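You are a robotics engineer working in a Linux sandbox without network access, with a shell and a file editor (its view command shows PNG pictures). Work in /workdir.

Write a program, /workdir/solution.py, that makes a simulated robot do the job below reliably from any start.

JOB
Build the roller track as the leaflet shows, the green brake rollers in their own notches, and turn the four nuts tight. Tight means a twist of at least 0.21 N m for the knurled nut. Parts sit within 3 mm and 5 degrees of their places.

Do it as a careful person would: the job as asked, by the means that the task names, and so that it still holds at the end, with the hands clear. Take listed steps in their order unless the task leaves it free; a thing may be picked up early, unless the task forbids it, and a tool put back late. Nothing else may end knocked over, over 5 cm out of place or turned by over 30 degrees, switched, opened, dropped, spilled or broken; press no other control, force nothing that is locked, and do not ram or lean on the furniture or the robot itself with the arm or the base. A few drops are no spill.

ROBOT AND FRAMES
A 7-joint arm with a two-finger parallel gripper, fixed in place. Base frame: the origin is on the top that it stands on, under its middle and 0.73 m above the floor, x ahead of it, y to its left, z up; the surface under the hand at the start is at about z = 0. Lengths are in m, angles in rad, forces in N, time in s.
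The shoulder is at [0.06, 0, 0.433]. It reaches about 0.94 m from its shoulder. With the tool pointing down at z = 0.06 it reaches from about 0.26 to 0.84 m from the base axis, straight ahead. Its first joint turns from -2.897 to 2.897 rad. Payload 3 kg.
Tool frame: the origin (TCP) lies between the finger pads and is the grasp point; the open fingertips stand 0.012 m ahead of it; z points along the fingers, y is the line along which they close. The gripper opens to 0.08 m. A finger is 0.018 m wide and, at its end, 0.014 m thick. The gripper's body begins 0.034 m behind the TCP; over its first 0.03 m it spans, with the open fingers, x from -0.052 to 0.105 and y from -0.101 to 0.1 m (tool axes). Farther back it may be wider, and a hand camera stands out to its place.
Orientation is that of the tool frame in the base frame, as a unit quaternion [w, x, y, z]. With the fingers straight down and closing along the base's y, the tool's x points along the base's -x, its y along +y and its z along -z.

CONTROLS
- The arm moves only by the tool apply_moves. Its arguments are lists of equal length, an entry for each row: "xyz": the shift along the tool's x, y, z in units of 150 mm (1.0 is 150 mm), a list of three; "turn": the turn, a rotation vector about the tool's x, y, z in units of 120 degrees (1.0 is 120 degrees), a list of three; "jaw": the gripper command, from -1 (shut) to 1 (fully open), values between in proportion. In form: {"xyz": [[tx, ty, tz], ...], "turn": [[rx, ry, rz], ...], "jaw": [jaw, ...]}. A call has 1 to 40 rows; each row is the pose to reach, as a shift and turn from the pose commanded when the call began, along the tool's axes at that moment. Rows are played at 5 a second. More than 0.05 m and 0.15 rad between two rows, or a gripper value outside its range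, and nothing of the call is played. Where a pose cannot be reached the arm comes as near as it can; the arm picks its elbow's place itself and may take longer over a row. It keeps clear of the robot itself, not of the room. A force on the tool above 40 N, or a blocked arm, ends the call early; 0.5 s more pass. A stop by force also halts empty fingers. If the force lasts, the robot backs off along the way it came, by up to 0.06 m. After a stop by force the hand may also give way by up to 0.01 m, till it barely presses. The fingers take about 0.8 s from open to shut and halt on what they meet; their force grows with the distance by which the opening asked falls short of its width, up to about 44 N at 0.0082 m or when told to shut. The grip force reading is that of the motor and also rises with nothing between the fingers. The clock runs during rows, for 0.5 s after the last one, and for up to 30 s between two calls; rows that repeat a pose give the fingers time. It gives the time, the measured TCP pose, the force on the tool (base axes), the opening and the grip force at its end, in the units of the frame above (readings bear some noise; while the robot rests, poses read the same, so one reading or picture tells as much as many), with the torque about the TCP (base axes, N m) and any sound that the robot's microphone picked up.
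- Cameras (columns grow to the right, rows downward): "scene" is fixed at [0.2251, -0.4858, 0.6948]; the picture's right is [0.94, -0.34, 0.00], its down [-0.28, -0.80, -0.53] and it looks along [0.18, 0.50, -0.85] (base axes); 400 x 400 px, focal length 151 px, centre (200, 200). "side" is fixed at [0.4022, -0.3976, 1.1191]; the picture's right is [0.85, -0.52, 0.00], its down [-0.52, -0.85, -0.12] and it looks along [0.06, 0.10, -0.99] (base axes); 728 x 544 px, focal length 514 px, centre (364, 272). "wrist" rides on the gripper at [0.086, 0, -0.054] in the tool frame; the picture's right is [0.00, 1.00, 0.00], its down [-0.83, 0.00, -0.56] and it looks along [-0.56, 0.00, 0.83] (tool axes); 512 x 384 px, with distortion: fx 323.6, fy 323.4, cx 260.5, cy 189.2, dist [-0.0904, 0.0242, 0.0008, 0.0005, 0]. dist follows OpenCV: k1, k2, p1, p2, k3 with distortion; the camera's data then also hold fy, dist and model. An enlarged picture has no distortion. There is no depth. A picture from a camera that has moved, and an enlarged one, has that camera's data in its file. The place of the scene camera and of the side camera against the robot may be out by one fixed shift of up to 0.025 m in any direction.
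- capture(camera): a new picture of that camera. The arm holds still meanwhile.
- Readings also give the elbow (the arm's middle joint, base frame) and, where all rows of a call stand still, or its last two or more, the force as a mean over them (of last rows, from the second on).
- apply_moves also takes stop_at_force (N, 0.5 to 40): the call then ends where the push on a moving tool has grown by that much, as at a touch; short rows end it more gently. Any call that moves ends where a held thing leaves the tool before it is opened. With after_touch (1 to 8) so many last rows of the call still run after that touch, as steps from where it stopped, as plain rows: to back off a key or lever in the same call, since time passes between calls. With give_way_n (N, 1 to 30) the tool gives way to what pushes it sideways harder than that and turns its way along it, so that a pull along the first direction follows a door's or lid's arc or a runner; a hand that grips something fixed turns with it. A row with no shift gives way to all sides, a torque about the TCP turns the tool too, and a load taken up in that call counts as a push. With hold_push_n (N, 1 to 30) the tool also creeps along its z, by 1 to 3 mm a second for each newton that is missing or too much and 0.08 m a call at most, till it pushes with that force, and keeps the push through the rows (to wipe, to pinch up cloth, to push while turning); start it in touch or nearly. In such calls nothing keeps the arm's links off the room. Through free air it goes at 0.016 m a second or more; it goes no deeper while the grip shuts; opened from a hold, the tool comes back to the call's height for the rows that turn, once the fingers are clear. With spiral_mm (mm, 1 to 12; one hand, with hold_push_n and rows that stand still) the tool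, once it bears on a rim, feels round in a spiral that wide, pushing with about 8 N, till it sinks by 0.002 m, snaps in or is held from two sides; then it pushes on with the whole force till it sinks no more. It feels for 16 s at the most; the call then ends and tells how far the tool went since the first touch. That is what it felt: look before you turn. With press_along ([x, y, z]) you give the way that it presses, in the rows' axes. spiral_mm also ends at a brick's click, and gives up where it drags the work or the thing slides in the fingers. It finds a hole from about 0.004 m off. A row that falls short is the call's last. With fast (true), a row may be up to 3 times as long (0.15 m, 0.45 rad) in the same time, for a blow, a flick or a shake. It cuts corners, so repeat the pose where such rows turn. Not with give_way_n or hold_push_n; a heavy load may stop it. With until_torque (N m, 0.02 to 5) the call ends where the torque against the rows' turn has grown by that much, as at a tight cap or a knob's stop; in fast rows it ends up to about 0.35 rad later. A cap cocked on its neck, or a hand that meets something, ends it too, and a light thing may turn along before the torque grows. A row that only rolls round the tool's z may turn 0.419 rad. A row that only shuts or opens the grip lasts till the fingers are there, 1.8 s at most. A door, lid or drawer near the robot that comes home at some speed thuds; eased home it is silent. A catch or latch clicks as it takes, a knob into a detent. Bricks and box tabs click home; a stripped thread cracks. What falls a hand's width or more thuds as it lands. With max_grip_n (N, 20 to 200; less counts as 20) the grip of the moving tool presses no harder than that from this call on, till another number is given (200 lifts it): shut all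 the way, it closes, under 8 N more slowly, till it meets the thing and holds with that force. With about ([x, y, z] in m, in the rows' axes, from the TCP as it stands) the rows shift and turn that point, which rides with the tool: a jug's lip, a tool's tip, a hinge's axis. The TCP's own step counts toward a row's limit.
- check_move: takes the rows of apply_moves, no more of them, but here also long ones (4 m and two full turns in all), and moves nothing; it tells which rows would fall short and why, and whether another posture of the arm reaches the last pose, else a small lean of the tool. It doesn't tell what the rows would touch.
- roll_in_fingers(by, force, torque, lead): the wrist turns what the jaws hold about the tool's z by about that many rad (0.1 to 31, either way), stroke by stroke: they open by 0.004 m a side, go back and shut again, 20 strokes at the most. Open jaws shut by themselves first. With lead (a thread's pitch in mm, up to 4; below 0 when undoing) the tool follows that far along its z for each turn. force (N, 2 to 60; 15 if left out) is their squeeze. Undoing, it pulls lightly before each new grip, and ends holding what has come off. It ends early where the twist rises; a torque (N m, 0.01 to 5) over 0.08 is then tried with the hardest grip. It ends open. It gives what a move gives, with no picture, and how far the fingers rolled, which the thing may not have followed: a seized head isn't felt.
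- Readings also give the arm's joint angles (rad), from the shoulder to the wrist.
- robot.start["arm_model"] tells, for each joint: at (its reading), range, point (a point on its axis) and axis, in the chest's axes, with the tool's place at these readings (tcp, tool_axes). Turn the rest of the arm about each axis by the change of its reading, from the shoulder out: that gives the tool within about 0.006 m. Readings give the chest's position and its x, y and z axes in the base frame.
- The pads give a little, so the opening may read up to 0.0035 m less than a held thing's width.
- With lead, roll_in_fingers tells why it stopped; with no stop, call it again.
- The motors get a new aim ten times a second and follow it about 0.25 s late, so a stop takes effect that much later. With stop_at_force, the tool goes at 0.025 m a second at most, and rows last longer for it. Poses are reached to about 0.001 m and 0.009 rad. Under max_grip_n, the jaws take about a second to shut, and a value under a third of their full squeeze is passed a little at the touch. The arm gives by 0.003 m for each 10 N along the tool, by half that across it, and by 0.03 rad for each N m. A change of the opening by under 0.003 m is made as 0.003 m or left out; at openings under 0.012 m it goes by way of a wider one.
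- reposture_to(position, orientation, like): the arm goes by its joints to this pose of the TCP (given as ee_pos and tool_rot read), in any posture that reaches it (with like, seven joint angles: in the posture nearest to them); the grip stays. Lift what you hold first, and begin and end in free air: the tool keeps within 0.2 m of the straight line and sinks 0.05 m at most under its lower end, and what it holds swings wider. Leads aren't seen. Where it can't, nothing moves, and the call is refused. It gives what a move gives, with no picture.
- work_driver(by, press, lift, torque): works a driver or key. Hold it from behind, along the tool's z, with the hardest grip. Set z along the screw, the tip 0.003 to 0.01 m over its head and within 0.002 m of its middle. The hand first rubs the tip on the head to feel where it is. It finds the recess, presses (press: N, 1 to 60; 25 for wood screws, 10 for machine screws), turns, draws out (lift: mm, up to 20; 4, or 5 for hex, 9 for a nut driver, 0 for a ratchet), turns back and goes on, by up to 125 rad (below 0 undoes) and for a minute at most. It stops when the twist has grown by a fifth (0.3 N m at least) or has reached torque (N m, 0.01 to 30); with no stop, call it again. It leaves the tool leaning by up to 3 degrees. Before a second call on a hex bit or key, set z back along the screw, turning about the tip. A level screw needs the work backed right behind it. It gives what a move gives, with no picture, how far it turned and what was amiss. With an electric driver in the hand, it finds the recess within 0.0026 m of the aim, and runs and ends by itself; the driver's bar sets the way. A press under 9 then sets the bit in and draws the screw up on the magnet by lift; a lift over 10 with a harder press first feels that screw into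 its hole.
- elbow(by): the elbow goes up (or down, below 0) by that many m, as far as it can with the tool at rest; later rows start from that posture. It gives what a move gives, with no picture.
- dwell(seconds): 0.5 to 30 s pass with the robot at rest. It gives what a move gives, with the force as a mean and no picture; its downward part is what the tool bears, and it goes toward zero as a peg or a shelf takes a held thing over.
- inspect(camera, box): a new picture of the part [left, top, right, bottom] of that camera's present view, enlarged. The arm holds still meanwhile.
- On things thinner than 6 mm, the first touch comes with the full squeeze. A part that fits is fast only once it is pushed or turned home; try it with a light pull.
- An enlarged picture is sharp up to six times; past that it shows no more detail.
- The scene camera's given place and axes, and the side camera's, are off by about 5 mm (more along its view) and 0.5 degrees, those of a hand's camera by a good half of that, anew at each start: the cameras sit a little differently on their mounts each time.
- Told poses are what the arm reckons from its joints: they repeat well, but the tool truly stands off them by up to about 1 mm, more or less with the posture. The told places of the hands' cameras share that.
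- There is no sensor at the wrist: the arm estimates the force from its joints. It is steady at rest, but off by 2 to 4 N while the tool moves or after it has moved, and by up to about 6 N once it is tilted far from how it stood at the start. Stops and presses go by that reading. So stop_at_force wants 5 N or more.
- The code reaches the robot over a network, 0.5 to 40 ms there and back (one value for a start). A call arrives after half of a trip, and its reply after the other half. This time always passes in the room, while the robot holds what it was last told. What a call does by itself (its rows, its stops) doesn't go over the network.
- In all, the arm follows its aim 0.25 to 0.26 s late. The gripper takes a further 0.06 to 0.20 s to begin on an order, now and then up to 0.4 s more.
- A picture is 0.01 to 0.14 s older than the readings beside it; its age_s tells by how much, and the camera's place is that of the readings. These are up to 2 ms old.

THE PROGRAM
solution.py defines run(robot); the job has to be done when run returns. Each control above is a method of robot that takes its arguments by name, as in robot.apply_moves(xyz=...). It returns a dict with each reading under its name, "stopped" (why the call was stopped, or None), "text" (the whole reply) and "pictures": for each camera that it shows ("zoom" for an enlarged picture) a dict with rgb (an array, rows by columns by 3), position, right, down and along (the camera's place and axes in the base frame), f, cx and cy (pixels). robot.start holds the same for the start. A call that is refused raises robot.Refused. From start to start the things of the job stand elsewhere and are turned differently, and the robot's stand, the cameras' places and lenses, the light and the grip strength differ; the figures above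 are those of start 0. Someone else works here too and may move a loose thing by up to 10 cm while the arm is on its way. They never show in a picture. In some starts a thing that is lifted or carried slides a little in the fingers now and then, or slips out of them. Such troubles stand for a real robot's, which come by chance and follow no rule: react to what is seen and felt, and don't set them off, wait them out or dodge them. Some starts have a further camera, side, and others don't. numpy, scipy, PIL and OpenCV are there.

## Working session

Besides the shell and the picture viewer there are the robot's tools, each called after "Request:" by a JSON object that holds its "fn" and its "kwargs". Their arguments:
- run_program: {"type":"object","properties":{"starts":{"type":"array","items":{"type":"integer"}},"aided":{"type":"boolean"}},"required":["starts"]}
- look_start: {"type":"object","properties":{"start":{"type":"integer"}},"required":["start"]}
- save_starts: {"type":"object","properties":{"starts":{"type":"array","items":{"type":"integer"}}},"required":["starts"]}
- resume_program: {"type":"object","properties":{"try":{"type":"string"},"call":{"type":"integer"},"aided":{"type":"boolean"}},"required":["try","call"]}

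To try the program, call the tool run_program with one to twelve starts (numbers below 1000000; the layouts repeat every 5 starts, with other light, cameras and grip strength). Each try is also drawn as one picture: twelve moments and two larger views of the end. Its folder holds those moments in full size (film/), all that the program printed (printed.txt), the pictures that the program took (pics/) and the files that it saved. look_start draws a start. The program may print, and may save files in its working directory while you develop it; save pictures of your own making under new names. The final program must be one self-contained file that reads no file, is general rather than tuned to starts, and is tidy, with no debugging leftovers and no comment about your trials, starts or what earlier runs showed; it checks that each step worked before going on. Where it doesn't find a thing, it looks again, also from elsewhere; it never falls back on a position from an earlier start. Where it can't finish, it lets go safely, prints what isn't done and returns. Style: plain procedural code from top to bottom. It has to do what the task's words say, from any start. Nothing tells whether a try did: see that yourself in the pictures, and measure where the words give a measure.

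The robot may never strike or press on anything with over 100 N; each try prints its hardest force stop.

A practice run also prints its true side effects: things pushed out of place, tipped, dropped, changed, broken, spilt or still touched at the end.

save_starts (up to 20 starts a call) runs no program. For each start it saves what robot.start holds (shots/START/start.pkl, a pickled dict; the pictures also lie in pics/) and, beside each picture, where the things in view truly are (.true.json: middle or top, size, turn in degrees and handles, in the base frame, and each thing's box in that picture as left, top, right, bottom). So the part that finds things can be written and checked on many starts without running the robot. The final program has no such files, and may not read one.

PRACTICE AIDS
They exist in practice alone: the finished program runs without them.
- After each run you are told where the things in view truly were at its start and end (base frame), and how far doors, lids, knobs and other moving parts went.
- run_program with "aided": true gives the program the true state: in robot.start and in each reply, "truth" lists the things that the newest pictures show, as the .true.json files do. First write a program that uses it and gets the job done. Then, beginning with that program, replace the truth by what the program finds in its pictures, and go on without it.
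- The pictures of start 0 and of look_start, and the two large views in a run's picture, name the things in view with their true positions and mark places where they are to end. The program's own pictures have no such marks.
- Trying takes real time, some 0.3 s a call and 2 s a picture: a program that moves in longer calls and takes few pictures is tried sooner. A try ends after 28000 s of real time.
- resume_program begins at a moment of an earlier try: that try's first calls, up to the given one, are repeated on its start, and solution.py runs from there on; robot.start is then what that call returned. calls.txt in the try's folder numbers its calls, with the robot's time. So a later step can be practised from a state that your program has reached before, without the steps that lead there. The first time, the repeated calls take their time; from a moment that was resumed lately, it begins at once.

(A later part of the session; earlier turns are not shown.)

View /workdir/v/a.png

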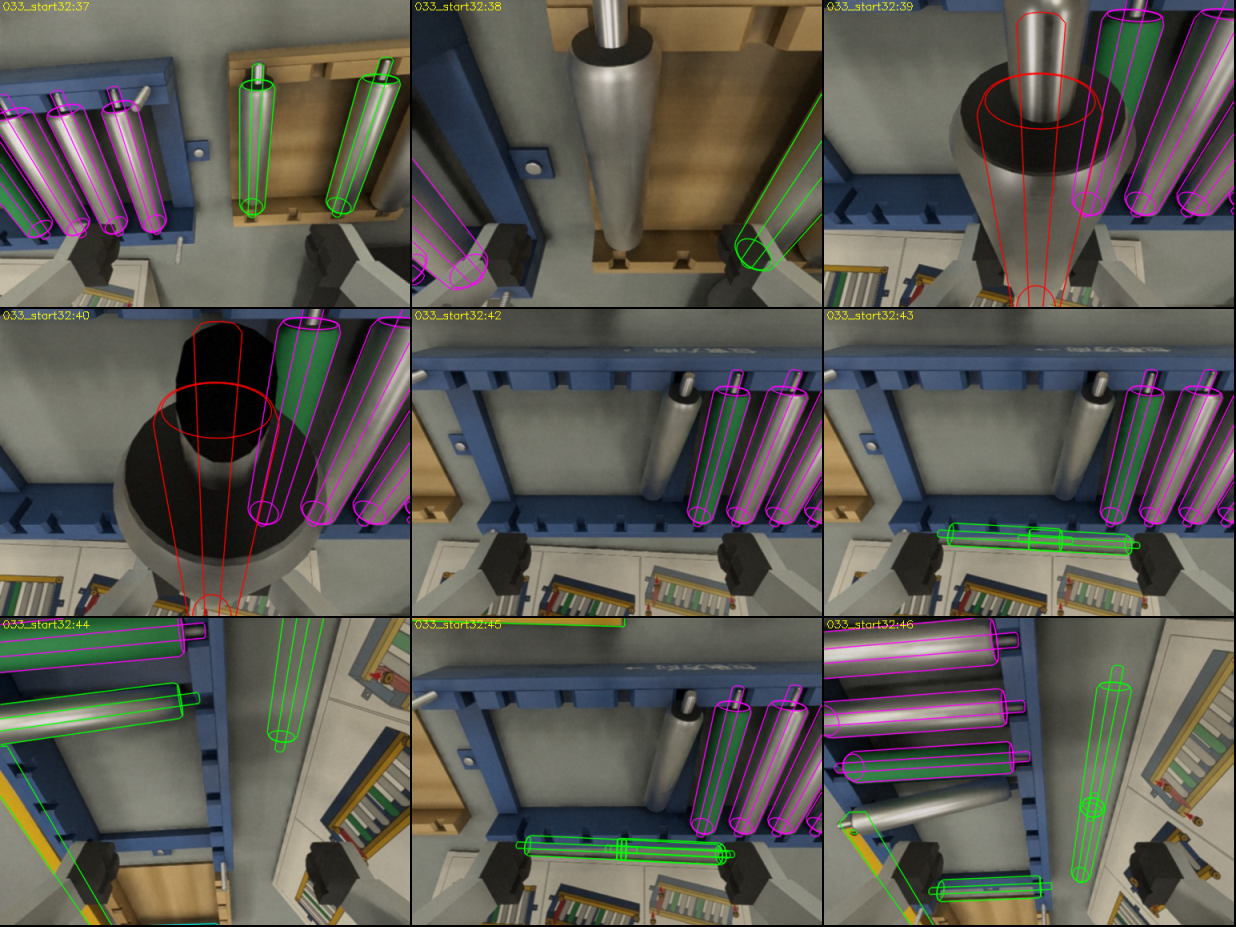

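```bash
cd /workdir; wc -l dev/p*.py; cat dev/p1_geo.py
```

```text
  190 dev/p1_geo.py
  432 dev/p2_see.py
  161 dev/p3_move.py
  469 dev/p4_job.py
 1252 total
"""Builds the roller track of the leaflet: rollers and end stop, then the rails, then the nuts.

Things are found by fitting simple solid models to the edges in the hand camera's pictures.
Poses are 4 x 4 matrices in the base frame; lengths are in m and angles in rad.
"""
import itertools

import cv2
import numpy as np
from scipy.spatial.transform import Rotation

inv = np.linalg.inv
norm = np.linalg.norm
QUARTER = np.pi / 2


# ---------------------------------------------------------------- geometry

def pose(place=(0, 0, 0), turn=(0, 0, 0)):
    T = np.eye(4)
    T[:3, :3] = Rotation.from_rotvec(turn).as_matrix()
    T[:3, 3] = place
    return T


def level(place, yaw=0.0):
    return pose(place, (0, 0, yaw))


def raised(T, height):
    return pose((0, 0, height)) @ T


def backed(tool, by):
    return tool @ pose((0, 0, -by))


def apply(T, points):
    return np.asarray(points, float) @ T[:3, :3].T + T[:3, 3]


def difference(A, B):
    """The shift and the turn that lead from A to B, in A's axes."""
    D = inv(A) @ B
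    return D[:3, 3], Rotation.from_matrix(D[:3, :3]).as_rotvec()


def distance(A, B):
    return norm(A[:3, 3] - B[:3, 3])


def heading(T):
    return np.arctan2(T[1, 0], T[0, 0])


def both_ways(*amounts):
    return [0] + [sign * amount for amount in amounts for sign in (1, -1)]


def box(x, y, z, bevel=0.0):
    """The corners of a box with the given extents."""
    corners = np.array(list(itertools.product(x, y, z)), float)
    if not bevel:
        return corners
    inward = np.sign(corners.mean(0) - corners) * bevel
    return np.vstack([corners + inward * keep for keep in 1 - np.eye(3)])


def drum(rings, axis):
    """The corners of a round solid, given as (radius, place along the axis) pairs."""
    a = np.linspace(0, 2 * np.pi, 48, endpoint=False)
    corners = [np.c_[r * np.cos(a), r * np.sin(a), np.full(len(a), at)] for r, at in rings]
    return np.roll(np.vstack(corners), axis + 1, axis=1)


def dots(solids, spacing):
    """Points spread through these boxes."""
    points = []
    for solid in solids:
        axes = [np.linspace(a, b, 2 + int((b - a) / spacing)) for a, b in zip(solid.min(0), solid.max(0))]
        points.append(np.array(list(itertools.product(*axes))))
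    return np.vstack(points)


def blocks(T, solids):
    """Solids as obstacles: for each, the way into its axes and its extents there."""
    return [(inv(T), solid.min(0), solid.max(0)) for solid in solids]


# ---------------------------------------------------------------- the kit

SIDES = (-1, 1)
DARK = (-0.35, -0.35, -0.35)
WALL_TOP = 0.045
STUD_TOP = 0.0752
STUDS = list(itertools.product((-0.186, 0.186), (-0.081, 0.081)))
NOTCHES = 0.1337 - 0.04187 * np.arange(8)  # counted from the end stop's slot
SLOT = 0.1637
THREAD = 0.007  # how far a nut runs down its stud
PITCH = 0.001
TIGHT = 0.21
SWING = 0.9  # how far the hand may turn either way over a stud, with the leaflet behind it

# A part's origin is its middle; x runs along it and z is up. The fingers close along its y.
#   tint:    weighs the logarithms of red, green and blue so that it outscores its surroundings
#   marks:   dark discs on it (holes, bearings), each with the way it faces
#   nest:    the piece of tray or holder that stands round it
#   rest:    the height of its middle as it is laid out
#   heights: the heights at which it may lie after a fall, and lies: the ways it may then be turned
#   rise:    where it is held, above its middle
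#   entry:   how deep it goes into its seat, and drop: from how high above that it may be let go
#   play, stray, slide: how far a guess at its pose may be out: as laid out, after a fall, in the fingers
#   blur:    the least slide in the fingers that the camera can tell
FRAME = dict(
    name='frame', colour='blue', tint=(-1, 0, 1), size=(0.43, 0.19), marks=[],
    solids=[box((-0.2, 0.2), (s * 0.07, s * 0.0918), (0, WALL_TOP), 0.0003) for s in SIDES]
    + [box(x, (-0.075, 0.075), (0, 0.012), 0.0003) for x in ((-0.2, -0.176), (-0.022, 0.002), (0.176, 0.2))]
    + [box((s * 0.185, s * 0.222), (-0.0122, 0.0122), (0, 0.004), 0.0003) for s in SIDES])

STEEL = dict(
    name='steel roller', colour='grey', tint=None, size=(0.162, 0.026),
    solids=[drum([(r, s * x) for s in SIDES for r, x in ((0.013, 0.0635), (0.0115, 0.0665))], 0),
            drum([(r, s * x) for s in SIDES for r, x in ((0.004, 0.08), (0.003, 0.081))], 0)],
    marks=[(drum([(0.011, s * 0.0665)], 0), (s, 0, 0)) for s in SIDES],
    nest=[box((s * 0.07, s * 0.089), (-0.023, 0.023), (-0.026, 0.004)) for s in SIDES]
    + [box((-0.07, 0.07), (-0.023, 0.023), (-0.026, -0.02))],
    rest=0.026, heights=(0.013, 0.05), lies=[pose()], rise=0.004, entry=0.013, drop=0.005,
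    play=(0.02, 0.02, 0.0045, 0, 0.025, 0.2), stray=(0.02, 0.02, 0.015, 0, 0.15, 0.2),
    slide=(0.005, 0.002, 0.005, 0, 0.1, 0.015), blur=0.0035)

GREEN = dict(STEEL, name='green roller', colour='green')

STOP = dict(
    name='end stop', colour='red', tint=(1, -1, 0), size=(0.163, 0.0075), marks=[],
    solids=[box((-0.0676, 0.0676), (-0.00375, 0.00375), (-0.033, 0.033), 0.0004),
            box((-0.0815, 0.0815), (-0.00375, 0.00375), (-0.033, -0.0036), 0.0004)],
    nest=[box((-0.055, 0.055), (-0.016, 0.016), (-0.038, -0.013))],
    rest=0.038, heights=(0.06,), lies=[pose(turn=(0, pitch, 0)) for pitch in both_ways(0.2)],
    rise=0.026, entry=0.03, drop=0.015,
    play=(0.02, 0.02, 0.0015, 0.05, 0.01, 0.2), stray=(0.02, 0.02, 0.015, 0.1, 0.15, 0.2),
    slide=(0.005, 0.001, 0.005, 0, 0.1, 0.01), blur=0.003)

RAIL = dict(
    name='rail', colour='yellow', tint=(1, 0, -1), size=(0.4, 0.02), nest=[],
    solids=[box((-0.2, 0.2), (-0.01, 0.01), (-0.009, 0.009), 0.0005)],
    marks=[(drum([(0.0036, 0.009)], 2) + (s * 0.186, 0, 0), (0, 0, 1)) for s in SIDES],
    rest=0.009, heights=(0.032, 0.056), lies=[pose(turn=(0, pitch, 0)) for pitch in both_ways(0.1)],
    rise=0.0085, entry=0.0305, drop=0.004,
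    play=(0.03, 0.02, 0.0006, 0, 0.0015, 0.2), stray=(0.03, 0.02, 0.015, 0.03, 0.1, 0.2),
    slide=(0, 0.001, 0.005, 0, 0.1, 0.01), blur=0.0)

NUT = dict(
    name='nut', colour='yellow', tint=(1, 0, -1), size=(0.028, 0.028), nest=[],
    solids=[drum([(0.0125, -0.0041), (0.0131, -0.0033), (0.0131, 0.0075), (0.0124, 0.0087)], 2),
            drum([(0.0091, -0.0083), (0.0091, 0)], 2)],
    marks=[(drum([(0.0033, 0.0087)], 2), (0, 0, 1)), (drum([(0.0033, -0.0083)], 2), (0, 0, -1))],
    rest=0.0087, heights=(0.011, 0.04, 0.07),
    lies=[pose(), pose(turn=(0, np.pi, 0))] + [level((0, 0, 0), k * np.pi / 4) @ pose(turn=(0, QUARTER, 0)) for k in range(8)],
    rise=0.007, entry=0.006, drop=0.003,
    play=(0.02, 0.02, 0.0006, 0, 0, 0), stray=(0.01, 0.01, 0.01, 0.15, 0.15, 0),
    slide=(0.001, 0.001, 0.004, 0, 0.025, 0), blur=0.002)

# The robot: its shoulder, its stand and the bench under it, and its hand in the tool's axes.
SHOULDER = np.array([0.06, 0, 0.433])
STAND = [box((-0.21, 0.15), (-0.115, 0.115), (0, 0.1)), box((-0.22, 0.159), (-0.124, 0.124), (0.06, 0.105)),
         box((-2, 2), (-2, 2), (-1, 0))]
CAMERA = pose((0.086, 0, -0.054), (0, -0.597, 0))
LENS_IN_CAMERA_AXES = np.array([0, -0.0408, -0.093])
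HAND = np.vstack([dots([box((-0.021, 0.021), (-0.101, 0.101), (-0.06, -0.034)),
                        box((-0.031, 0.031), (-0.101, 0.101), (-0.1, -0.06)),
                        box((-0.052, -0.02), (-0.017, 0.017), (-0.09, -0.041))], 0.012),
                  apply(CAMERA, dots([box((-0.0125, 0.0125), (-0.012, 0.012), (-0.025, 0))], 0.008))])
DOWN = np.diag([-1.0, 1.0, -1.0, 1.0])
YAWS = (-1.85, 1.9)  # the ways the hand can face all over the bench, given its last joint's range


def finger_solids(opening):
    half = opening / 2
    return ([box((-0.009, 0.009), (s * half, s * (half + 0.014)), (-0.01, 0.012)) for s in SIDES]
            + [box((-0.011, 0.011), (s * (half + 0.002), s * (half + y)), (-0.034, z))
               for s in SIDES for y, z in ((0.02, -0.008), (0.028, -0.016))])


def is_roller(part):
    return part is STEEL or part is GREEN


# What the robot knows at present: its last readings, the cameras' corrections, the things seen.
now = dict(jaw=1.0, mount=np.eye(4), white={}, held=None, loose=[], placed=[], nests=[])
```

```bash
cd /workdir; cat dev/p2_see.py
```

```text
# ---------------------------------------------------------------- seeing

def as_view(shot, camera):
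    u, _, vt = np.linalg.svd(np.c_[shot['right'], shot['down'], shot['along']])
    told = np.eye(4)
    told[:3, :3] = u @ vt
    told[:3, 3] = shot['position']
    if camera == 'wrist':
        told[:3, 3] = now['tool'][:3, 3] + told[:3, :3] @ LENS_IN_CAMERA_AXES
    rgb = cv2.GaussianBlur(shot['rgb'].astype(np.float32), (0, 0), 0.6)
    tone = np.log(cv2.GaussianBlur(rgb, (0, 0), 0.6) + 3)
    white = now['white'].setdefault(camera, np.median(tone.reshape(-1, 3), 0))
    fingers = [(way, low - 0.002, high + 0.002) for way, low, high in blocks(now['tool'], finger_solids(now['width']))]
    return dict(rgb=rgb, tone=tone - white, told=told, camera=told @ now['mount'] if camera == 'wrist' else told,
                f=shot['f'], centre=np.array([shot['cx'], shot['cy']]) - 0.5, fingers=fingers)


def look(robot, camera='wrist', window=None):
    """An undistorted picture of the camera's whole view, or of a window of it."""
    height, width = now['shapes'][camera]
    reply = robot.inspect(camera=camera, box=window or [0, 0, width, height])
    return as_view(reply['pictures']['zoom'], camera)


def look_closer(robot, view, uv):
    """An enlarged picture round these pixels of a whole view of the hand camera."""
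    height, width = now['shapes']['wrist']
    size = np.array([width, height])
    half = size / 2 * np.clip(1.5 * (np.ptp(uv, axis=0) / size).max(), 1 / 6, 1)
    middle = view['centre'] + 1.04 * ((uv.min(0) + uv.max(0)) / 2 - view['centre'])
    middle = np.clip(middle, half, size - half)
    return look(robot, window=[int(v) for v in (*(middle - half), *(middle + half))])


def pixels(view, in_camera):
    return view['f'] * in_camera[..., :2] / in_camera[..., 2:] + view['centre']


def project(view, points):
    return pixels(view, apply(inv(view['camera']), points))


def on_plane(view, uv, height):
    """Where the lines of sight through these pixels meet a level plane."""
    rays = np.c_[(uv - view['centre']) / view['f'], np.ones(len(uv))] @ view['camera'][:3, :3].T
    eye = view['camera'][:3, 3]
    return eye + rays * ((height - eye[2]) / np.minimum(rays[:, 2], -1e-3))[:, None]


def sample(image, uv, mode=cv2.INTER_LINEAR):
    uv = uv.astype(np.float32)
    return cv2.remap(image, uv[..., 0], uv[..., 1], mode, borderMode=cv2.BORDER_REPLICATE)


def coloured(tone, colour):
    red, blue = tone[..., 0] - tone[..., 1], tone[..., 2] - tone[..., 1]
    if colour == 'blue':
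        return (blue - red > 0.4) & (blue > 0.15)
    if colour == 'yellow':
        return (blue < -0.62) & (red > 0) & (red < 0.6)
    if colour == 'red':
        return (red > 0.7) & (blue > -0.4)
    if colour == 'green':
        return (red < -0.4) & (blue < -0.1)
    return (np.abs(red) < 0.17) & (np.abs(blue) < 0.2)


def silhouette(view, to_camera, solid):
    """The corners of a convex solid's outline, in its own axes and in the picture."""
    depth = apply(to_camera, solid)[:, 2] - 0.015
    front = depth > 0
    if not front.any():
        return None
    if not front.all():
        a, b = solid[front][:, None], solid[~front][None]
        share = depth[front][:, None] / (depth[front][:, None] - depth[~front][None])
        solid = np.vstack([solid[front], (a + (b - a) * share[..., None]).reshape(-1, 3)])
    uv = pixels(view, apply(to_camera, solid))
    order = cv2.convexHull(uv.astype(np.float32), returnPoints=False)[:, 0]
    return solid[order], uv[order]


def cover(view, T, solids):
    """The pixels that these solids fill."""
    mask = np.zeros(view['rgb'].shape[:2], np.uint8)
    for solid in solids:
        hull = silhouette(view, inv(view['camera']) @ T, solid)
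        if hull is not None:
            cv2.fillConvexPoly(mask, np.round(hull[1] * 8).astype(np.int32), 1, shift=3)
    return mask


def outline(view, T, solid):
    """Points evenly spread on a solid's outline: in its axes, in the picture, and the way outward."""
    to_camera = inv(view['camera']) @ T
    hull = silhouette(view, to_camera, solid)
    if hull is None:
        return np.zeros((0, 3)), np.zeros((0, 2)), np.zeros((0, 2))
    corners, uv = (np.vstack([h, h[:1]]) for h in hull)
    depth = apply(to_camera, corners)[:, 2]
    run = np.r_[0, np.cumsum(norm(np.diff(uv, axis=0), axis=1))]
    spacing = np.clip(run[-1] / 30, 2, 5)
    at = np.arange(spacing / 2, run[-1], spacing)
    k = np.searchsorted(run, at) - 1
    t = (at - run[k]) / (run[k + 1] - run[k])
    t = t * depth[k] / (t * depth[k] + (1 - t) * depth[k + 1])
    points = corners[k] + (corners[k + 1] - corners[k]) * t[:, None]
    along = uv[k + 1] - uv[k]
    along /= norm(along, axis=1, keepdims=True)
    return points, pixels(view, apply(to_camera, points)), along[:, ::-1] * (1, -1)


def hidden(view, points, obstacles):
    """Tells which points lie behind an obstacle."""
    eye = view['camera'][:3, 3]
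    behind = np.zeros(len(points), bool)
    for way, low, high in obstacles:
        start = apply(way, eye)
        ray = apply(way, points) - start + 1e-12
        a, b = (low - start) / ray, (high - start) / ray
        enter, leave = np.minimum(a, b).max(1), np.maximum(a, b).min(1)
        behind |= (enter < leave) & (leave > 0) & (enter < 1 - 0.002 / norm(ray, axis=1))
    return behind


def nearest_edges(view, uv, outward, tint, reach):
    """Searches across an outline for a step in colour; gives its offset and whether there is one."""
    steps = np.arange(-reach - 5, reach + 6)
    line = uv[:, None] + outward[:, None] * steps[None, :, None]
    along = outward[:, None, ::-1] * (1, -1)
    profile = np.mean([sample(view['rgb'], line + along * by) for by in (-1.5, 0, 1.5)], 0)
    tone = np.log(profile + 6)
    step = (tone[:, 3:-7] + tone[:, 4:-6] - tone[:, 6:-4] - tone[:, 7:-3]) / 2
    if tint is None:
        slope = (tone[:, :-10] - tone[:, 3:-7] + tone[:, 7:-3] - tone[:, 10:]) / 2
        shade = np.maximum(np.abs(step.mean(2)) - np.abs(slope.mean(2)), 0)
        strength = np.minimum(0.7 * shade, 0.3) + 1.6 * norm(step - step.mean(2, keepdims=True), axis=2)
    else:
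        strength = step @ np.array(tint, float)
    best = np.argmax(strength * (1 - 0.4 * (steps[5:-5] / reach) ** 2), 1)
    rows = np.arange(len(best))
    window = profile[rows[:, None], best[:, None] + np.arange(11)]
    inner, outer = window[:, 1:3].mean(1), window[:, 8:10].mean(1)
    inside = np.einsum('nkc,nc->n', window[:, 3:8] - outer[:, None], inner - outer)
    inside = inside / (((inner - outer) ** 2).sum(1) + 1e-6) - 2.5
    found = strength[rows, best] > (0.07 if tint is None else 0.15)
    return steps[5:-5][best] + np.where(np.abs(inside) < 1.5, inside, 0), found


def edges(view, part, T, reach, obstacles):
    """Pairs the points of a part's outline that should show with the edges found near them."""
    eye = apply(inv(T), view['camera'][:3, 3])
    height, width = view['rgb'].shape[:2]
    filled = cover(view, T, part['solids'])
    marks = [mark for mark, facing in part['marks'] if (eye - mark[0]) @ facing > 0.2 * norm(eye - mark[0])]
    pairs = [(np.zeros((0, 3)), np.zeros((0, 2)), np.zeros((0, 2)), np.zeros(0, bool))]
    for solid, is_mark in [(s, False) for s in part['solids']] + [(m, True) for m in marks]:
        points, uv, outward = outline(view, T, solid)
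        shown = (uv > 6).all(1) & (uv < (width - 7, height - 7)).all(1)
        shown &= ~hidden(view, apply(T, points), view['fingers'] + obstacles)
        if shown.any() and not is_mark:
            along = outward[:, ::-1] * (1, -1)
            beside = np.stack([uv + outward * a + along * b for a in (2.5, 5) for b in (-2, 0, 2)], 1)
            shown &= ~sample(filled, beside, cv2.INTER_NEAREST).any(1)
        if shown.any():
            points, uv, outward = points[shown], uv[shown], outward[shown]
            offset, found = nearest_edges(view, uv, outward, DARK if is_mark else part['tint'], reach)
            pairs.append((points, uv + outward * offset[:, None], outward, found))
    return [np.concatenate(column) for column in zip(*pairs)]


def misfit(view, T, pairs):
    points, uv, outward, found = pairs
    return np.where(found, ((project(view, apply(T, points)) - uv) * outward).sum(1), 1e3)


def solve(residuals, x, play, scales):
    """Robust least squares over several views; play tells how far from zero each unknown may lie."""
    free = np.flatnonzero(play)
    prior = 1 / np.asarray(play, float)[free] ** 2
    scale = np.concatenate([np.full(len(r), s) for r, s in zip(residuals(x), scales)])
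    x = x.copy()
    for _ in range(4):
        r = np.concatenate(residuals(x))
        J = np.stack([np.concatenate(residuals(x + 1e-6 * np.eye(len(x))[k])) - r for k in free], 1) / 1e-6
        weight = 0.25 / (1 + (r / scale) ** 2) ** 2
        x[free] -= np.linalg.solve(J.T @ (J * weight[:, None]) + np.diag(prior), J.T @ (weight * r) + prior * x[free])
    return x


def fit(views, part, guess, play, obstacles=(), slack=0.015):
    """The pose near the guess at which a part's outline lies on the edges, and how well it does.

    Besides the pose, each view may show the part a little too thick or thin. The agreement is the
    share of the outline that is matched, in the worst view, with the part's ends counting double.
    """
    x = np.zeros(6 + len(views))
    scales = [view['f'] / distance(guess, view['camera']) for view in views]
    for share in (1, 0.6, 0.3, 0, 0):
        reaches = [int(np.clip(share * slack * scale, 3, 40)) for scale in scales]
        T = guess @ pose(x[:3], x[3:6])
        pairs = [edges(view, part, T, reach, list(obstacles)) for view, reach in zip(views, reaches)]
        if min(found.sum() for *_, found in pairs) < 12:
            return guess, 0.0

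        def residuals(x):
            T = guess @ pose(x[:3], x[3:6])
            return [misfit(v, T, p) + swell for v, p, swell in zip(views, pairs, x[6:])]

        x = solve(residuals, x, list(play) + [0.5] * len(views), [reach / 2 for reach in reaches])
    agreement = []
    for r, (points, *_), scale in zip(residuals(x), pairs, scales):
        matched = np.abs(r) < max(1.2, 0.0006 * scale)
        at_end = np.abs(points[:, 0]) > 0.39 * part['size'][0]
        agreement.append((matched.mean() + (matched[at_end].mean() if at_end.sum() > 8 else matched.mean())) / 2)
    return guess @ pose(x[:3], x[3:6]), min(agreement)


def calibrate(views, frame):
    """Finds the hand camera's true mounting together with the frame's pose."""
    play = [0.02, 0.02, 0, 0, 0, 0.1] + [0.004] * 3 + [0.006] * 3 + [0.5]
    x = np.zeros(13)
    for reach in (16, 10, 6, 4, 3):
        pairs = [edges(view, FRAME, frame @ pose(x[:3], x[3:6]), reach, []) for view in views]

        def residuals(x):
            T, mount = frame @ pose(x[:3], x[3:6]), pose(x[6:9], x[9:12])
            return [misfit(dict(v, camera=v['told'] @ mount), T, p) + x[12] for v, p in zip(views, pairs)]

        x = solve(residuals, x, play, [reach / 2] * len(views))
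        now['mount'] = pose(x[6:9], x[9:12])
        for view in views:
            view['camera'] = view['told'] @ now['mount']
    return frame @ pose(x[:3], x[3:6]), np.mean(np.abs(np.concatenate(residuals(x))) < 1.2)


def blobs(mask, least):
    """The outlines of a mask's patches, as pixels."""
    contours, _ = cv2.findContours(mask.astype(np.uint8), cv2.RETR_EXTERNAL, cv2.CHAIN_APPROX_NONE)
    return [c[:, 0].astype(float) for c in contours if cv2.contourArea(c) >= least]


def guesses_by_colour(view, part, known, height):
    """Rough poses from the patches that have a part's colour and about its length."""
    mask = cv2.morphologyEx((coloured(view['tone'], part['colour']) & ~known).astype(np.uint8),
                            cv2.MORPH_CLOSE, np.ones((3, 3), np.uint8))
    length, width = part['size']
    guesses = []
    for uv in blobs(mask, 25):
        flat = on_plane(view, uv, height)[:, :2]
        middle, sides, angle = cv2.minAreaRect(flat.astype(np.float32))
        if 0.6 * length < max(sides) < 1.2 * length + 0.02 and 0.5 * width < min(sides) < width + 0.45 * length + 0.01:
            yaw = np.radians(angle) + (QUARTER if sides[0] < sides[1] else 0)
            guesses.append(level((*middle, height), yaw))
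    return guesses


def guesses_by_edges(view, part, known, height):
    """Rough poses of rollers: pairs of parallel edges with the right colour between them."""
    cell, n = 0.0015, 321
    centre = on_plane(view, view['centre'][None], height)[0]
    grid = (np.stack(np.meshgrid(np.arange(n), np.arange(n)), -1) - n // 2) * cell + centre[:2]
    in_camera = apply(inv(view['camera']), np.dstack([grid, np.full((n, n), height)]))
    in_camera[..., 2] = np.maximum(in_camera[..., 2], 1e-3)
    uv = pixels(view, in_camera)
    shown = (uv > 0).all(2) & (uv < view['rgb'].shape[1::-1]).all(2)
    tone = sample(view['tone'], uv)
    own = coloured(tone, part['colour']) & shown & (sample(known.astype(np.uint8), uv, cv2.INTER_NEAREST) == 0)
    tone = tone - 0.6 * tone.mean(2, keepdims=True)
    gx, gy = (cv2.Sobel(tone, cv2.CV_32F, *axis) / 4 * shown[..., None] for axis in ((1, 0), (0, 1)))
    xx, xy, yy = (gx * gx).sum(2), (gx * gy).sum(2), (gy * gy).sum(2)
    best, best_yaw = np.zeros((n, n), np.float32), np.zeros((n, n))
    for degrees in range(0, 180, 3):
        c, s = np.cos(np.radians(degrees)), np.sin(np.radians(degrees))
        along = np.sqrt(np.abs(c * c * xx + 2 * c * s * xy + s * s * yy))
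        across = np.sqrt(np.abs(s * s * xx - 2 * c * s * xy + c * c * yy))
        maps = np.dstack([np.clip(across - 2 * along, 0, 0.1) * 10, np.clip(along, 0, 0.15) / 0.15, own])
        turn = cv2.getRotationMatrix2D((n // 2, n // 2), degrees, 1)
        side, end, body = cv2.split(cv2.warpAffine(maps.astype(np.float32), turn, (n, n)))
        side = cv2.dilate(cv2.blur(side, (75, 1)), np.ones((3, 1), np.uint8))
        tips = cv2.dilate(cv2.blur(end, (1, 13)), np.ones((1, 9), np.uint8))
        score = np.minimum(np.roll(side, 9, 0), np.roll(side, -9, 0)) * cv2.blur(body, (81, 11)) ** 2
        score *= (0.3 + (np.roll(tips, 44, 1) + np.roll(tips, -44, 1)) / 2) * (1 - cv2.blur(end, (75, 9)))
        score = cv2.warpAffine(score, turn, (n, n), flags=cv2.WARP_INVERSE_MAP | cv2.INTER_LINEAR)
        best_yaw[score > best] = np.radians(degrees)
        best = np.maximum(best, score)
    guesses = []
    while best.max() > 0.12 and len(guesses) < 12:
        at = np.unravel_index(best.argmax(), best.shape)
        guesses.append(level((*grid[at], height), best_yaw[at]))
        near = np.abs((grid - grid[at]) @ guesses[-1][:2, :2])
        best[(near[..., 0] < 0.09) & (near[..., 1] < 0.014)] = 0
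    return guesses


def obstacles(without=None):
    """All that is known to stand on the bench, but for a loose thing at the given pose."""
    things = now['placed'] + [(part, T) for part, T in now['loose'] if without is None or distance(T, without) > 0.018]
    studs = [box((x - 0.004, x + 0.004), (y - 0.004, y + 0.004), (0, STUD_TOP)) for x, y in STUDS]
    found = blocks(now['frame'], FRAME['solids'] + studs)
    for part, T in things:
        found += blocks(T, part['solids'])
    for part, T in now['nests'] + now['loose']:
        if abs(T[2, 3] - part['rest']) < 0.005:
            found += blocks(level((*T[:2, 3], part['rest']), heading(T)), part['nest'])
    return found


def gleam(view, T):
    """How much brighter than both of its flanks the brightest line along a roller is."""
    eye = apply(inv(T), view['camera'][:3, 3])
    across = np.array([0, -eye[2], eye[1]]) / norm(eye[1:])
    points = np.linspace(-0.055, 0.055, 23)[:, None, None] * (1, 0, 0) + np.linspace(-0.0115, 0.0115, 13)[:, None] * across
    profile = np.median(sample(view['tone'], project(view, apply(T, points))).mean(2), 0)
    peak = profile.argmax()
    return profile[peak] - max(profile[:peak + 1].min(), profile[peak:].min())


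def detect(view, part, astray):
    """The poses of the loose parts of one kind in a picture; astray ones may lie anyhow and on other things."""
    known = cover(view, now['tool'], finger_solids(now['width']))
    for other, T in now['placed']:
        if not (astray and is_roller(part)):
            known |= cover(view, T, other['solids'])
    known = cv2.dilate(known, np.ones((5, 5), np.uint8)) > 0
    guess = guesses_by_edges if is_roller(part) else guesses_by_colour
    fits = [fit([view], part, T, part['play'], obstacles(T), 0.008) for T in guess(view, part, known, part['rest'])]
    for height in part['heights'] if astray else []:
        for T, lie in itertools.product(guess(view, part, known, height), part['lies']):
            T, agreement = fit([view], part, T @ lie, part['stray'], obstacles(T), 0.008)
            fits.append((T, agreement - 0.1))
    found = []
    for T, agreement in sorted(fits, key=lambda pair: -pair[1]):
        like = agreement > 0.5 and 0 < T[2, 3] < 0.1 and (part is not STEEL or gleam(view, T) > 0.28)
        taken = found + [U for other, U in now['placed'] if other['size'] == part['size']]
        if like and not any(overlap(part, seen_at(view, T, U[2, 3]), U, 0.014) for U in taken):
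            found.append(T)
    return found


def seen_at(view, T, height):
    """A pose moved along its line of sight to another height."""
    return level(on_plane(view, project(view, T[None, :3, 3]), height)[0], heading(T))


def fit_resting(view, part, T):
    """Like fit, for a part that seems to lie level in its tray or on the bench; None if it doesn't."""
    for height in (part['rest'], -part['solids'][0][:, 2].min()):
        if abs(T[2, 3] - height) < 0.004 and abs(T[2, 0]) < 0.04 and T[2, 2] > 0.99:
            play = np.multiply(part['play'], (1, 1, 0, 1, 0, 1))
            return fit([view], part, level((*T[:2, 3], height), heading(T)), play, obstacles(T), 0.006)
    return None


def in_sight(view, points):
    """Tells whether all these points are in the picture and clear of the fingers."""
    height, width = view['rgb'].shape[:2]
    uv = project(view, points)
    inside = (uv > 8).all() and (uv < (width - 8, height - 8)).all()
    return inside and (apply(inv(view['camera']), points)[:, 2] > 0).all() and not hidden(view, points, view['fingers']).any()


def ends(part, T):
    return apply(T, [(s * part['size'][0] / 2, 0, 0) for s in SIDES])


def take_stock(view, parts, astray=False):
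    """Brings the list of loose parts up to date with what a picture shows."""
    for part in parts:
        found = detect(view, part, astray)
        whole = [T for T in found if in_sight(view, ends(part, T))]
        kept = [(kind, T) for kind, T in now['loose'] if kind is not part or not any(overlap(part, T, U) for U in whole)]
        cut = [T for T in found if not any(overlap(part, T, U) for U in whole + [U for kind, U in kept if kind is part])]
        now['loose'] = kept + [(part, T) for T in whole + cut]


def overlap(part, A, B, within=0.018):
    """Tells whether two sightings of a kind of part are of the same one."""
    along, across, _ = np.abs(difference(level(A[:3, 3], heading(A)), B)[0])
    parallel = part is NUT or abs(np.sin(heading(A) - heading(B))) < 0.35
    return parallel and across < within and along < max(within, part['size'][0] / 2)


# ---------------------------------------------------------------- the leaflet

def read_drawing(view):
    """The green rollers' notches, if the picture's middle shows the track drawn from above."""
    tone = view['tone']
    masks = {colour: coloured(tone, colour) for colour in ('yellow', 'green', 'blue')}
    masks['red'] = (tone[..., 0] - tone[..., 1] > 0.5) & (tone[..., 2] - tone[..., 1] > -0.35)
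    ink = cv2.dilate(np.any(list(masks.values()), axis=0).astype(np.uint8), np.ones((9, 9), np.uint8))
    middle = np.array(ink.shape[::-1]) / 2
    patches = [uv for uv in blobs(ink, 5000) if cv2.pointPolygonTest(uv.astype(np.float32), tuple(middle), False) > 0]
    if not patches:
        return None
    drawing = cv2.fillPoly(np.zeros_like(ink), [patches[0].astype(np.int32)], 1) > 0
    rails, reds, greens = (sorted(blobs(masks[c] & drawing, 60), key=len)[::-1] for c in ('yellow', 'red', 'green'))
    if len(rails) < 2 or not reds or len(greens) < 2:
        return None
    hull = cv2.convexHull(np.vstack(rails).astype(np.float32))[:, 0]
    rectangle = cv2.boxPoints(cv2.minAreaRect(hull))
    corners = np.array([hull[np.argmin(norm(hull - corner, axis=1))] for corner in rectangle])
    if norm(corners[0] - corners[1]) < norm(corners[1] - corners[2]):
        corners = np.roll(corners, 1, axis=0)
    plan = cv2.getPerspectiveTransform(corners, np.float32([(-0.2, -0.091), (0.2, -0.091), (0.2, 0.091), (-0.2, 0.091)]))
    red, *greens = (cv2.perspectiveTransform(uv[None], plan)[0] for uv in reds[:1] + greens[:2])
    places = np.array([(uv.min(0) + uv.max(0)) / 2 for uv in [red] + greens])
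    places[:, 0] *= np.sign(places[0, 0])
    notches = [int(np.argmin(np.abs(NOTCHES - x))) for x in places[1:, 0]]
    errors = places - [(x, 0) for x in (SLOT, *NOTCHES[notches])]
    square = all(np.ptp(uv[:, 0]) < 0.036 and np.ptp(uv[:, 1]) > 0.11 for uv in greens)
    return sorted(notches) if square and np.abs(errors).max() < 0.009 and notches[0] != notches[1] else None


def ink(view):
    """The pixels that are clearly coloured, with the gaps between near ones closed."""
    tone = view['tone']
    strong = (np.ptp(tone, axis=2) > 0.33).astype(np.uint8)
    size = int(view['f'] / 80) | 1
    return cv2.morphologyEx(strong, cv2.MORPH_CLOSE, np.ones((size, size), np.uint8))


def drawings(view):
    """The outlines of the patches of print that may show the track, the most nearly oblong first."""
    found = []
    for uv in blobs(ink(view), 600):
        hull = cv2.convexHull(uv.astype(np.float32))
        short, long = sorted(cv2.minAreaRect(hull)[1])
        if 1.5 < long / short < 4 and long < 200:
            found.append((cv2.contourArea(hull) / (short * long), uv))
    return [uv for _, uv in sorted(found, key=lambda pair: -pair[0])]
```

```bash
cd /workdir; cat dev/p3_move.py
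```

```text
# ---------------------------------------------------------------- moving

def note(reply):
    w, x, y, z = reply['tool_rot']
    now['tool'] = pose(reply['ee_pos'], Rotation.from_quat([x, y, z, w]).as_rotvec())
    now['width'] = reply['width']
    return reply


def hand(place, yaw, tilt=0.0):
    """The tool pointing down, its camera facing along yaw; tilt turns the camera further down."""
    return level(place, yaw) @ pose(turn=(0, tilt, 0)) @ DOWN


def facing(tool):
    return heading(tool @ DOWN)


def viewpoint(target, away, yaw, tilt=0.0):
    """The tool pose from which the camera has a target in the middle of its picture."""
    return hand(target - apply(hand((0, 0, 0), yaw, tilt) @ CAMERA, (0, 0, away)), yaw, tilt)


def from_wrist(tool):
    """How far the shoulder lies from the wrist joint: across the tool's axis, and back along it."""
    x, y, z = apply(inv(tool), SHOULDER)
    return np.hypot(x, y) - 0.088, -z - 0.207


def span(tool):
    """The distance from the shoulder to the wrist; the elbow's range allows 0.213 to 0.72."""
    return np.hypot(*from_wrist(tool))


def strain(tool):
    """Grows as a pose, or the way down to it, nears the ends of the elbow's and the wrist's ranges."""
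    bend = np.arctan2(*from_wrist(tool))
    return 20 * max(0.0, 0.232 - span(backed(tool, 0.035))) + 8 * max(0.0, 0.76 - bend)


def within_reach(tool):
    """The pose moved out or in, till the arm is neither folded nor stretched and the hand is off its base."""
    outward = (tool[:3, 3] - SHOULDER) * (1, 1, 0)
    outward /= norm(outward)
    for _ in range(100):
        if 0.228 < span(tool) < 0.705 and norm(apply(tool, HAND)[:, :2], axis=1).min() > 0.145:
            break
        tool = pose(outward * (0.003 if span(tool) < 0.6 else -0.003)) @ tool
    return tool


def rows_through(start, stations, step):
    rows = []
    for station in stations:
        shift, turn = difference(start, station)
        count = max(1, int(np.ceil(max(norm(shift) / step, norm(turn) / 0.135))))
        rows += [start @ pose(shift * k / count, turn * k / count) for k in range(1, count + 1)]
        start = station
    return rows


def as_rows(start, rows):
    steps = [difference(start, row) for row in rows]
    return dict(xyz=[(shift / 0.15).tolist() for shift, _ in steps],
                turn=[(turn / np.radians(120)).tolist() for _, turn in steps], jaw=[now['jaw']] * len(rows))


def move(robot, *stations, step=0.04, **options):
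    """Moves the tool on straight lines through these poses; tells why it stopped, if it did."""
    start = now['tool']
    rows = rows_through(start, stations, step)
    while rows:
        reply = note(robot.apply_moves(**as_rows(start, rows[:40]), **options))
        if reply['stopped']:
            break
        start, rows = rows[:40][-1], rows[40:]
    return reply['stopped']


def settle(robot, goal):
    """Corrects the tool's pose till it is as near to the goal as the arm can aim."""
    for attempt in range(5):
        shift, turn = difference(now['tool'], goal)
        ease = 1 + attempt / 8
        if norm(shift[:2]) < 0.0006 * ease and abs(shift[2]) < 0.0012 and np.abs(turn).max() < 0.005 * ease:
            break
        move(robot, now['tool'] @ pose(shift, turn * (np.abs(turn) > 0.004)), step=0.02)
    return distance(now['tool'], goal) < 0.003


def clear_height():
    """The tool's height at which the fingers and what they hold pass over the work."""
    part = now['held'] and now['held']['part']
    below = part['rise'] - part['solids'][0][:, 2].min() if part else 0.012
    return 0.095 + below


def over(tool):
    return raised(tool, max(0.0, clear_height() - tool[2, 3]))


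def route(goal):
    """Up, across and down to the goal, round the places and the turns that the arm cannot reach."""
    stations = [over(now['tool']), over(goal), goal]
    yaws = [facing(station) for station in stations[:2]]
    if np.ptp(yaws) > 2.5:
        stations.insert(1, hand((now['tool'][:3, 3] + goal[:3, 3]) / 2, np.mean(yaws)))
        stations[1] = over(stations[1])
    return [within_reach(row) for row in rows_through(now['tool'], stations, 0.035)[:-1]] + [goal]


def travel(robot, goal):
    """Goes over the work to a pose; if the arm's posture bars the way, backs away from its base first."""
    carrying = now['held'] is not None
    for _ in range(3):
        move(robot, *route(goal))
        shift, turn = difference(now['tool'], goal)
        if norm(shift) < 0.006 and norm(turn) < 0.04:
            return True
        if carrying and not holding():
            return False
        outward = (now['tool'][:3, 3] - SHOULDER) * (1, 1, 0)
        move(robot, within_reach(over(pose(outward * (0.4 / norm(outward) - 1) / 2) @ now['tool'])))
    return False


def reachable(robot, *stations):
    rows = route(stations[0])
    rows = rows[:-3][::1 + len(rows) // 30] + rows[-3:] + list(stations[1:])
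    return 'short' not in robot.check_move(**as_rows(now['tool'], rows))['text']


def jaw_for(opening):
    return float(np.clip(opening / 0.04 - 1, -1, 1))


def jaws(robot, opening):
    if jaw_for(opening) != now['jaw']:
        now['jaw'] = jaw_for(opening)
        move(robot, now['tool'])


def holding():
    """Tells from the opening whether the fingers still have the part."""
    return now['held'] is not None and -0.004 < now['width'] - now['held']['part']['size'][1] < 0.003


def lower(robot, height, step=0.001):
    """Lowers the tool gently till it touches or has reached a height."""
    return move(robot, raised(now['tool'], height - now['tool'][2, 3]), step=step, stop_at_force=9)


def clearance(points, obstacles):
    """The least distance from these points to the obstacles; below zero inside one."""
    least = 1.0
    for way, low, high in obstacles:
        out = np.abs(apply(way, points) - (low + high) / 2) - (high - low) / 2
        least = min(least, (norm(np.maximum(out, 0), axis=1) + np.minimum(out.max(1), 0)).min())
    return least
```

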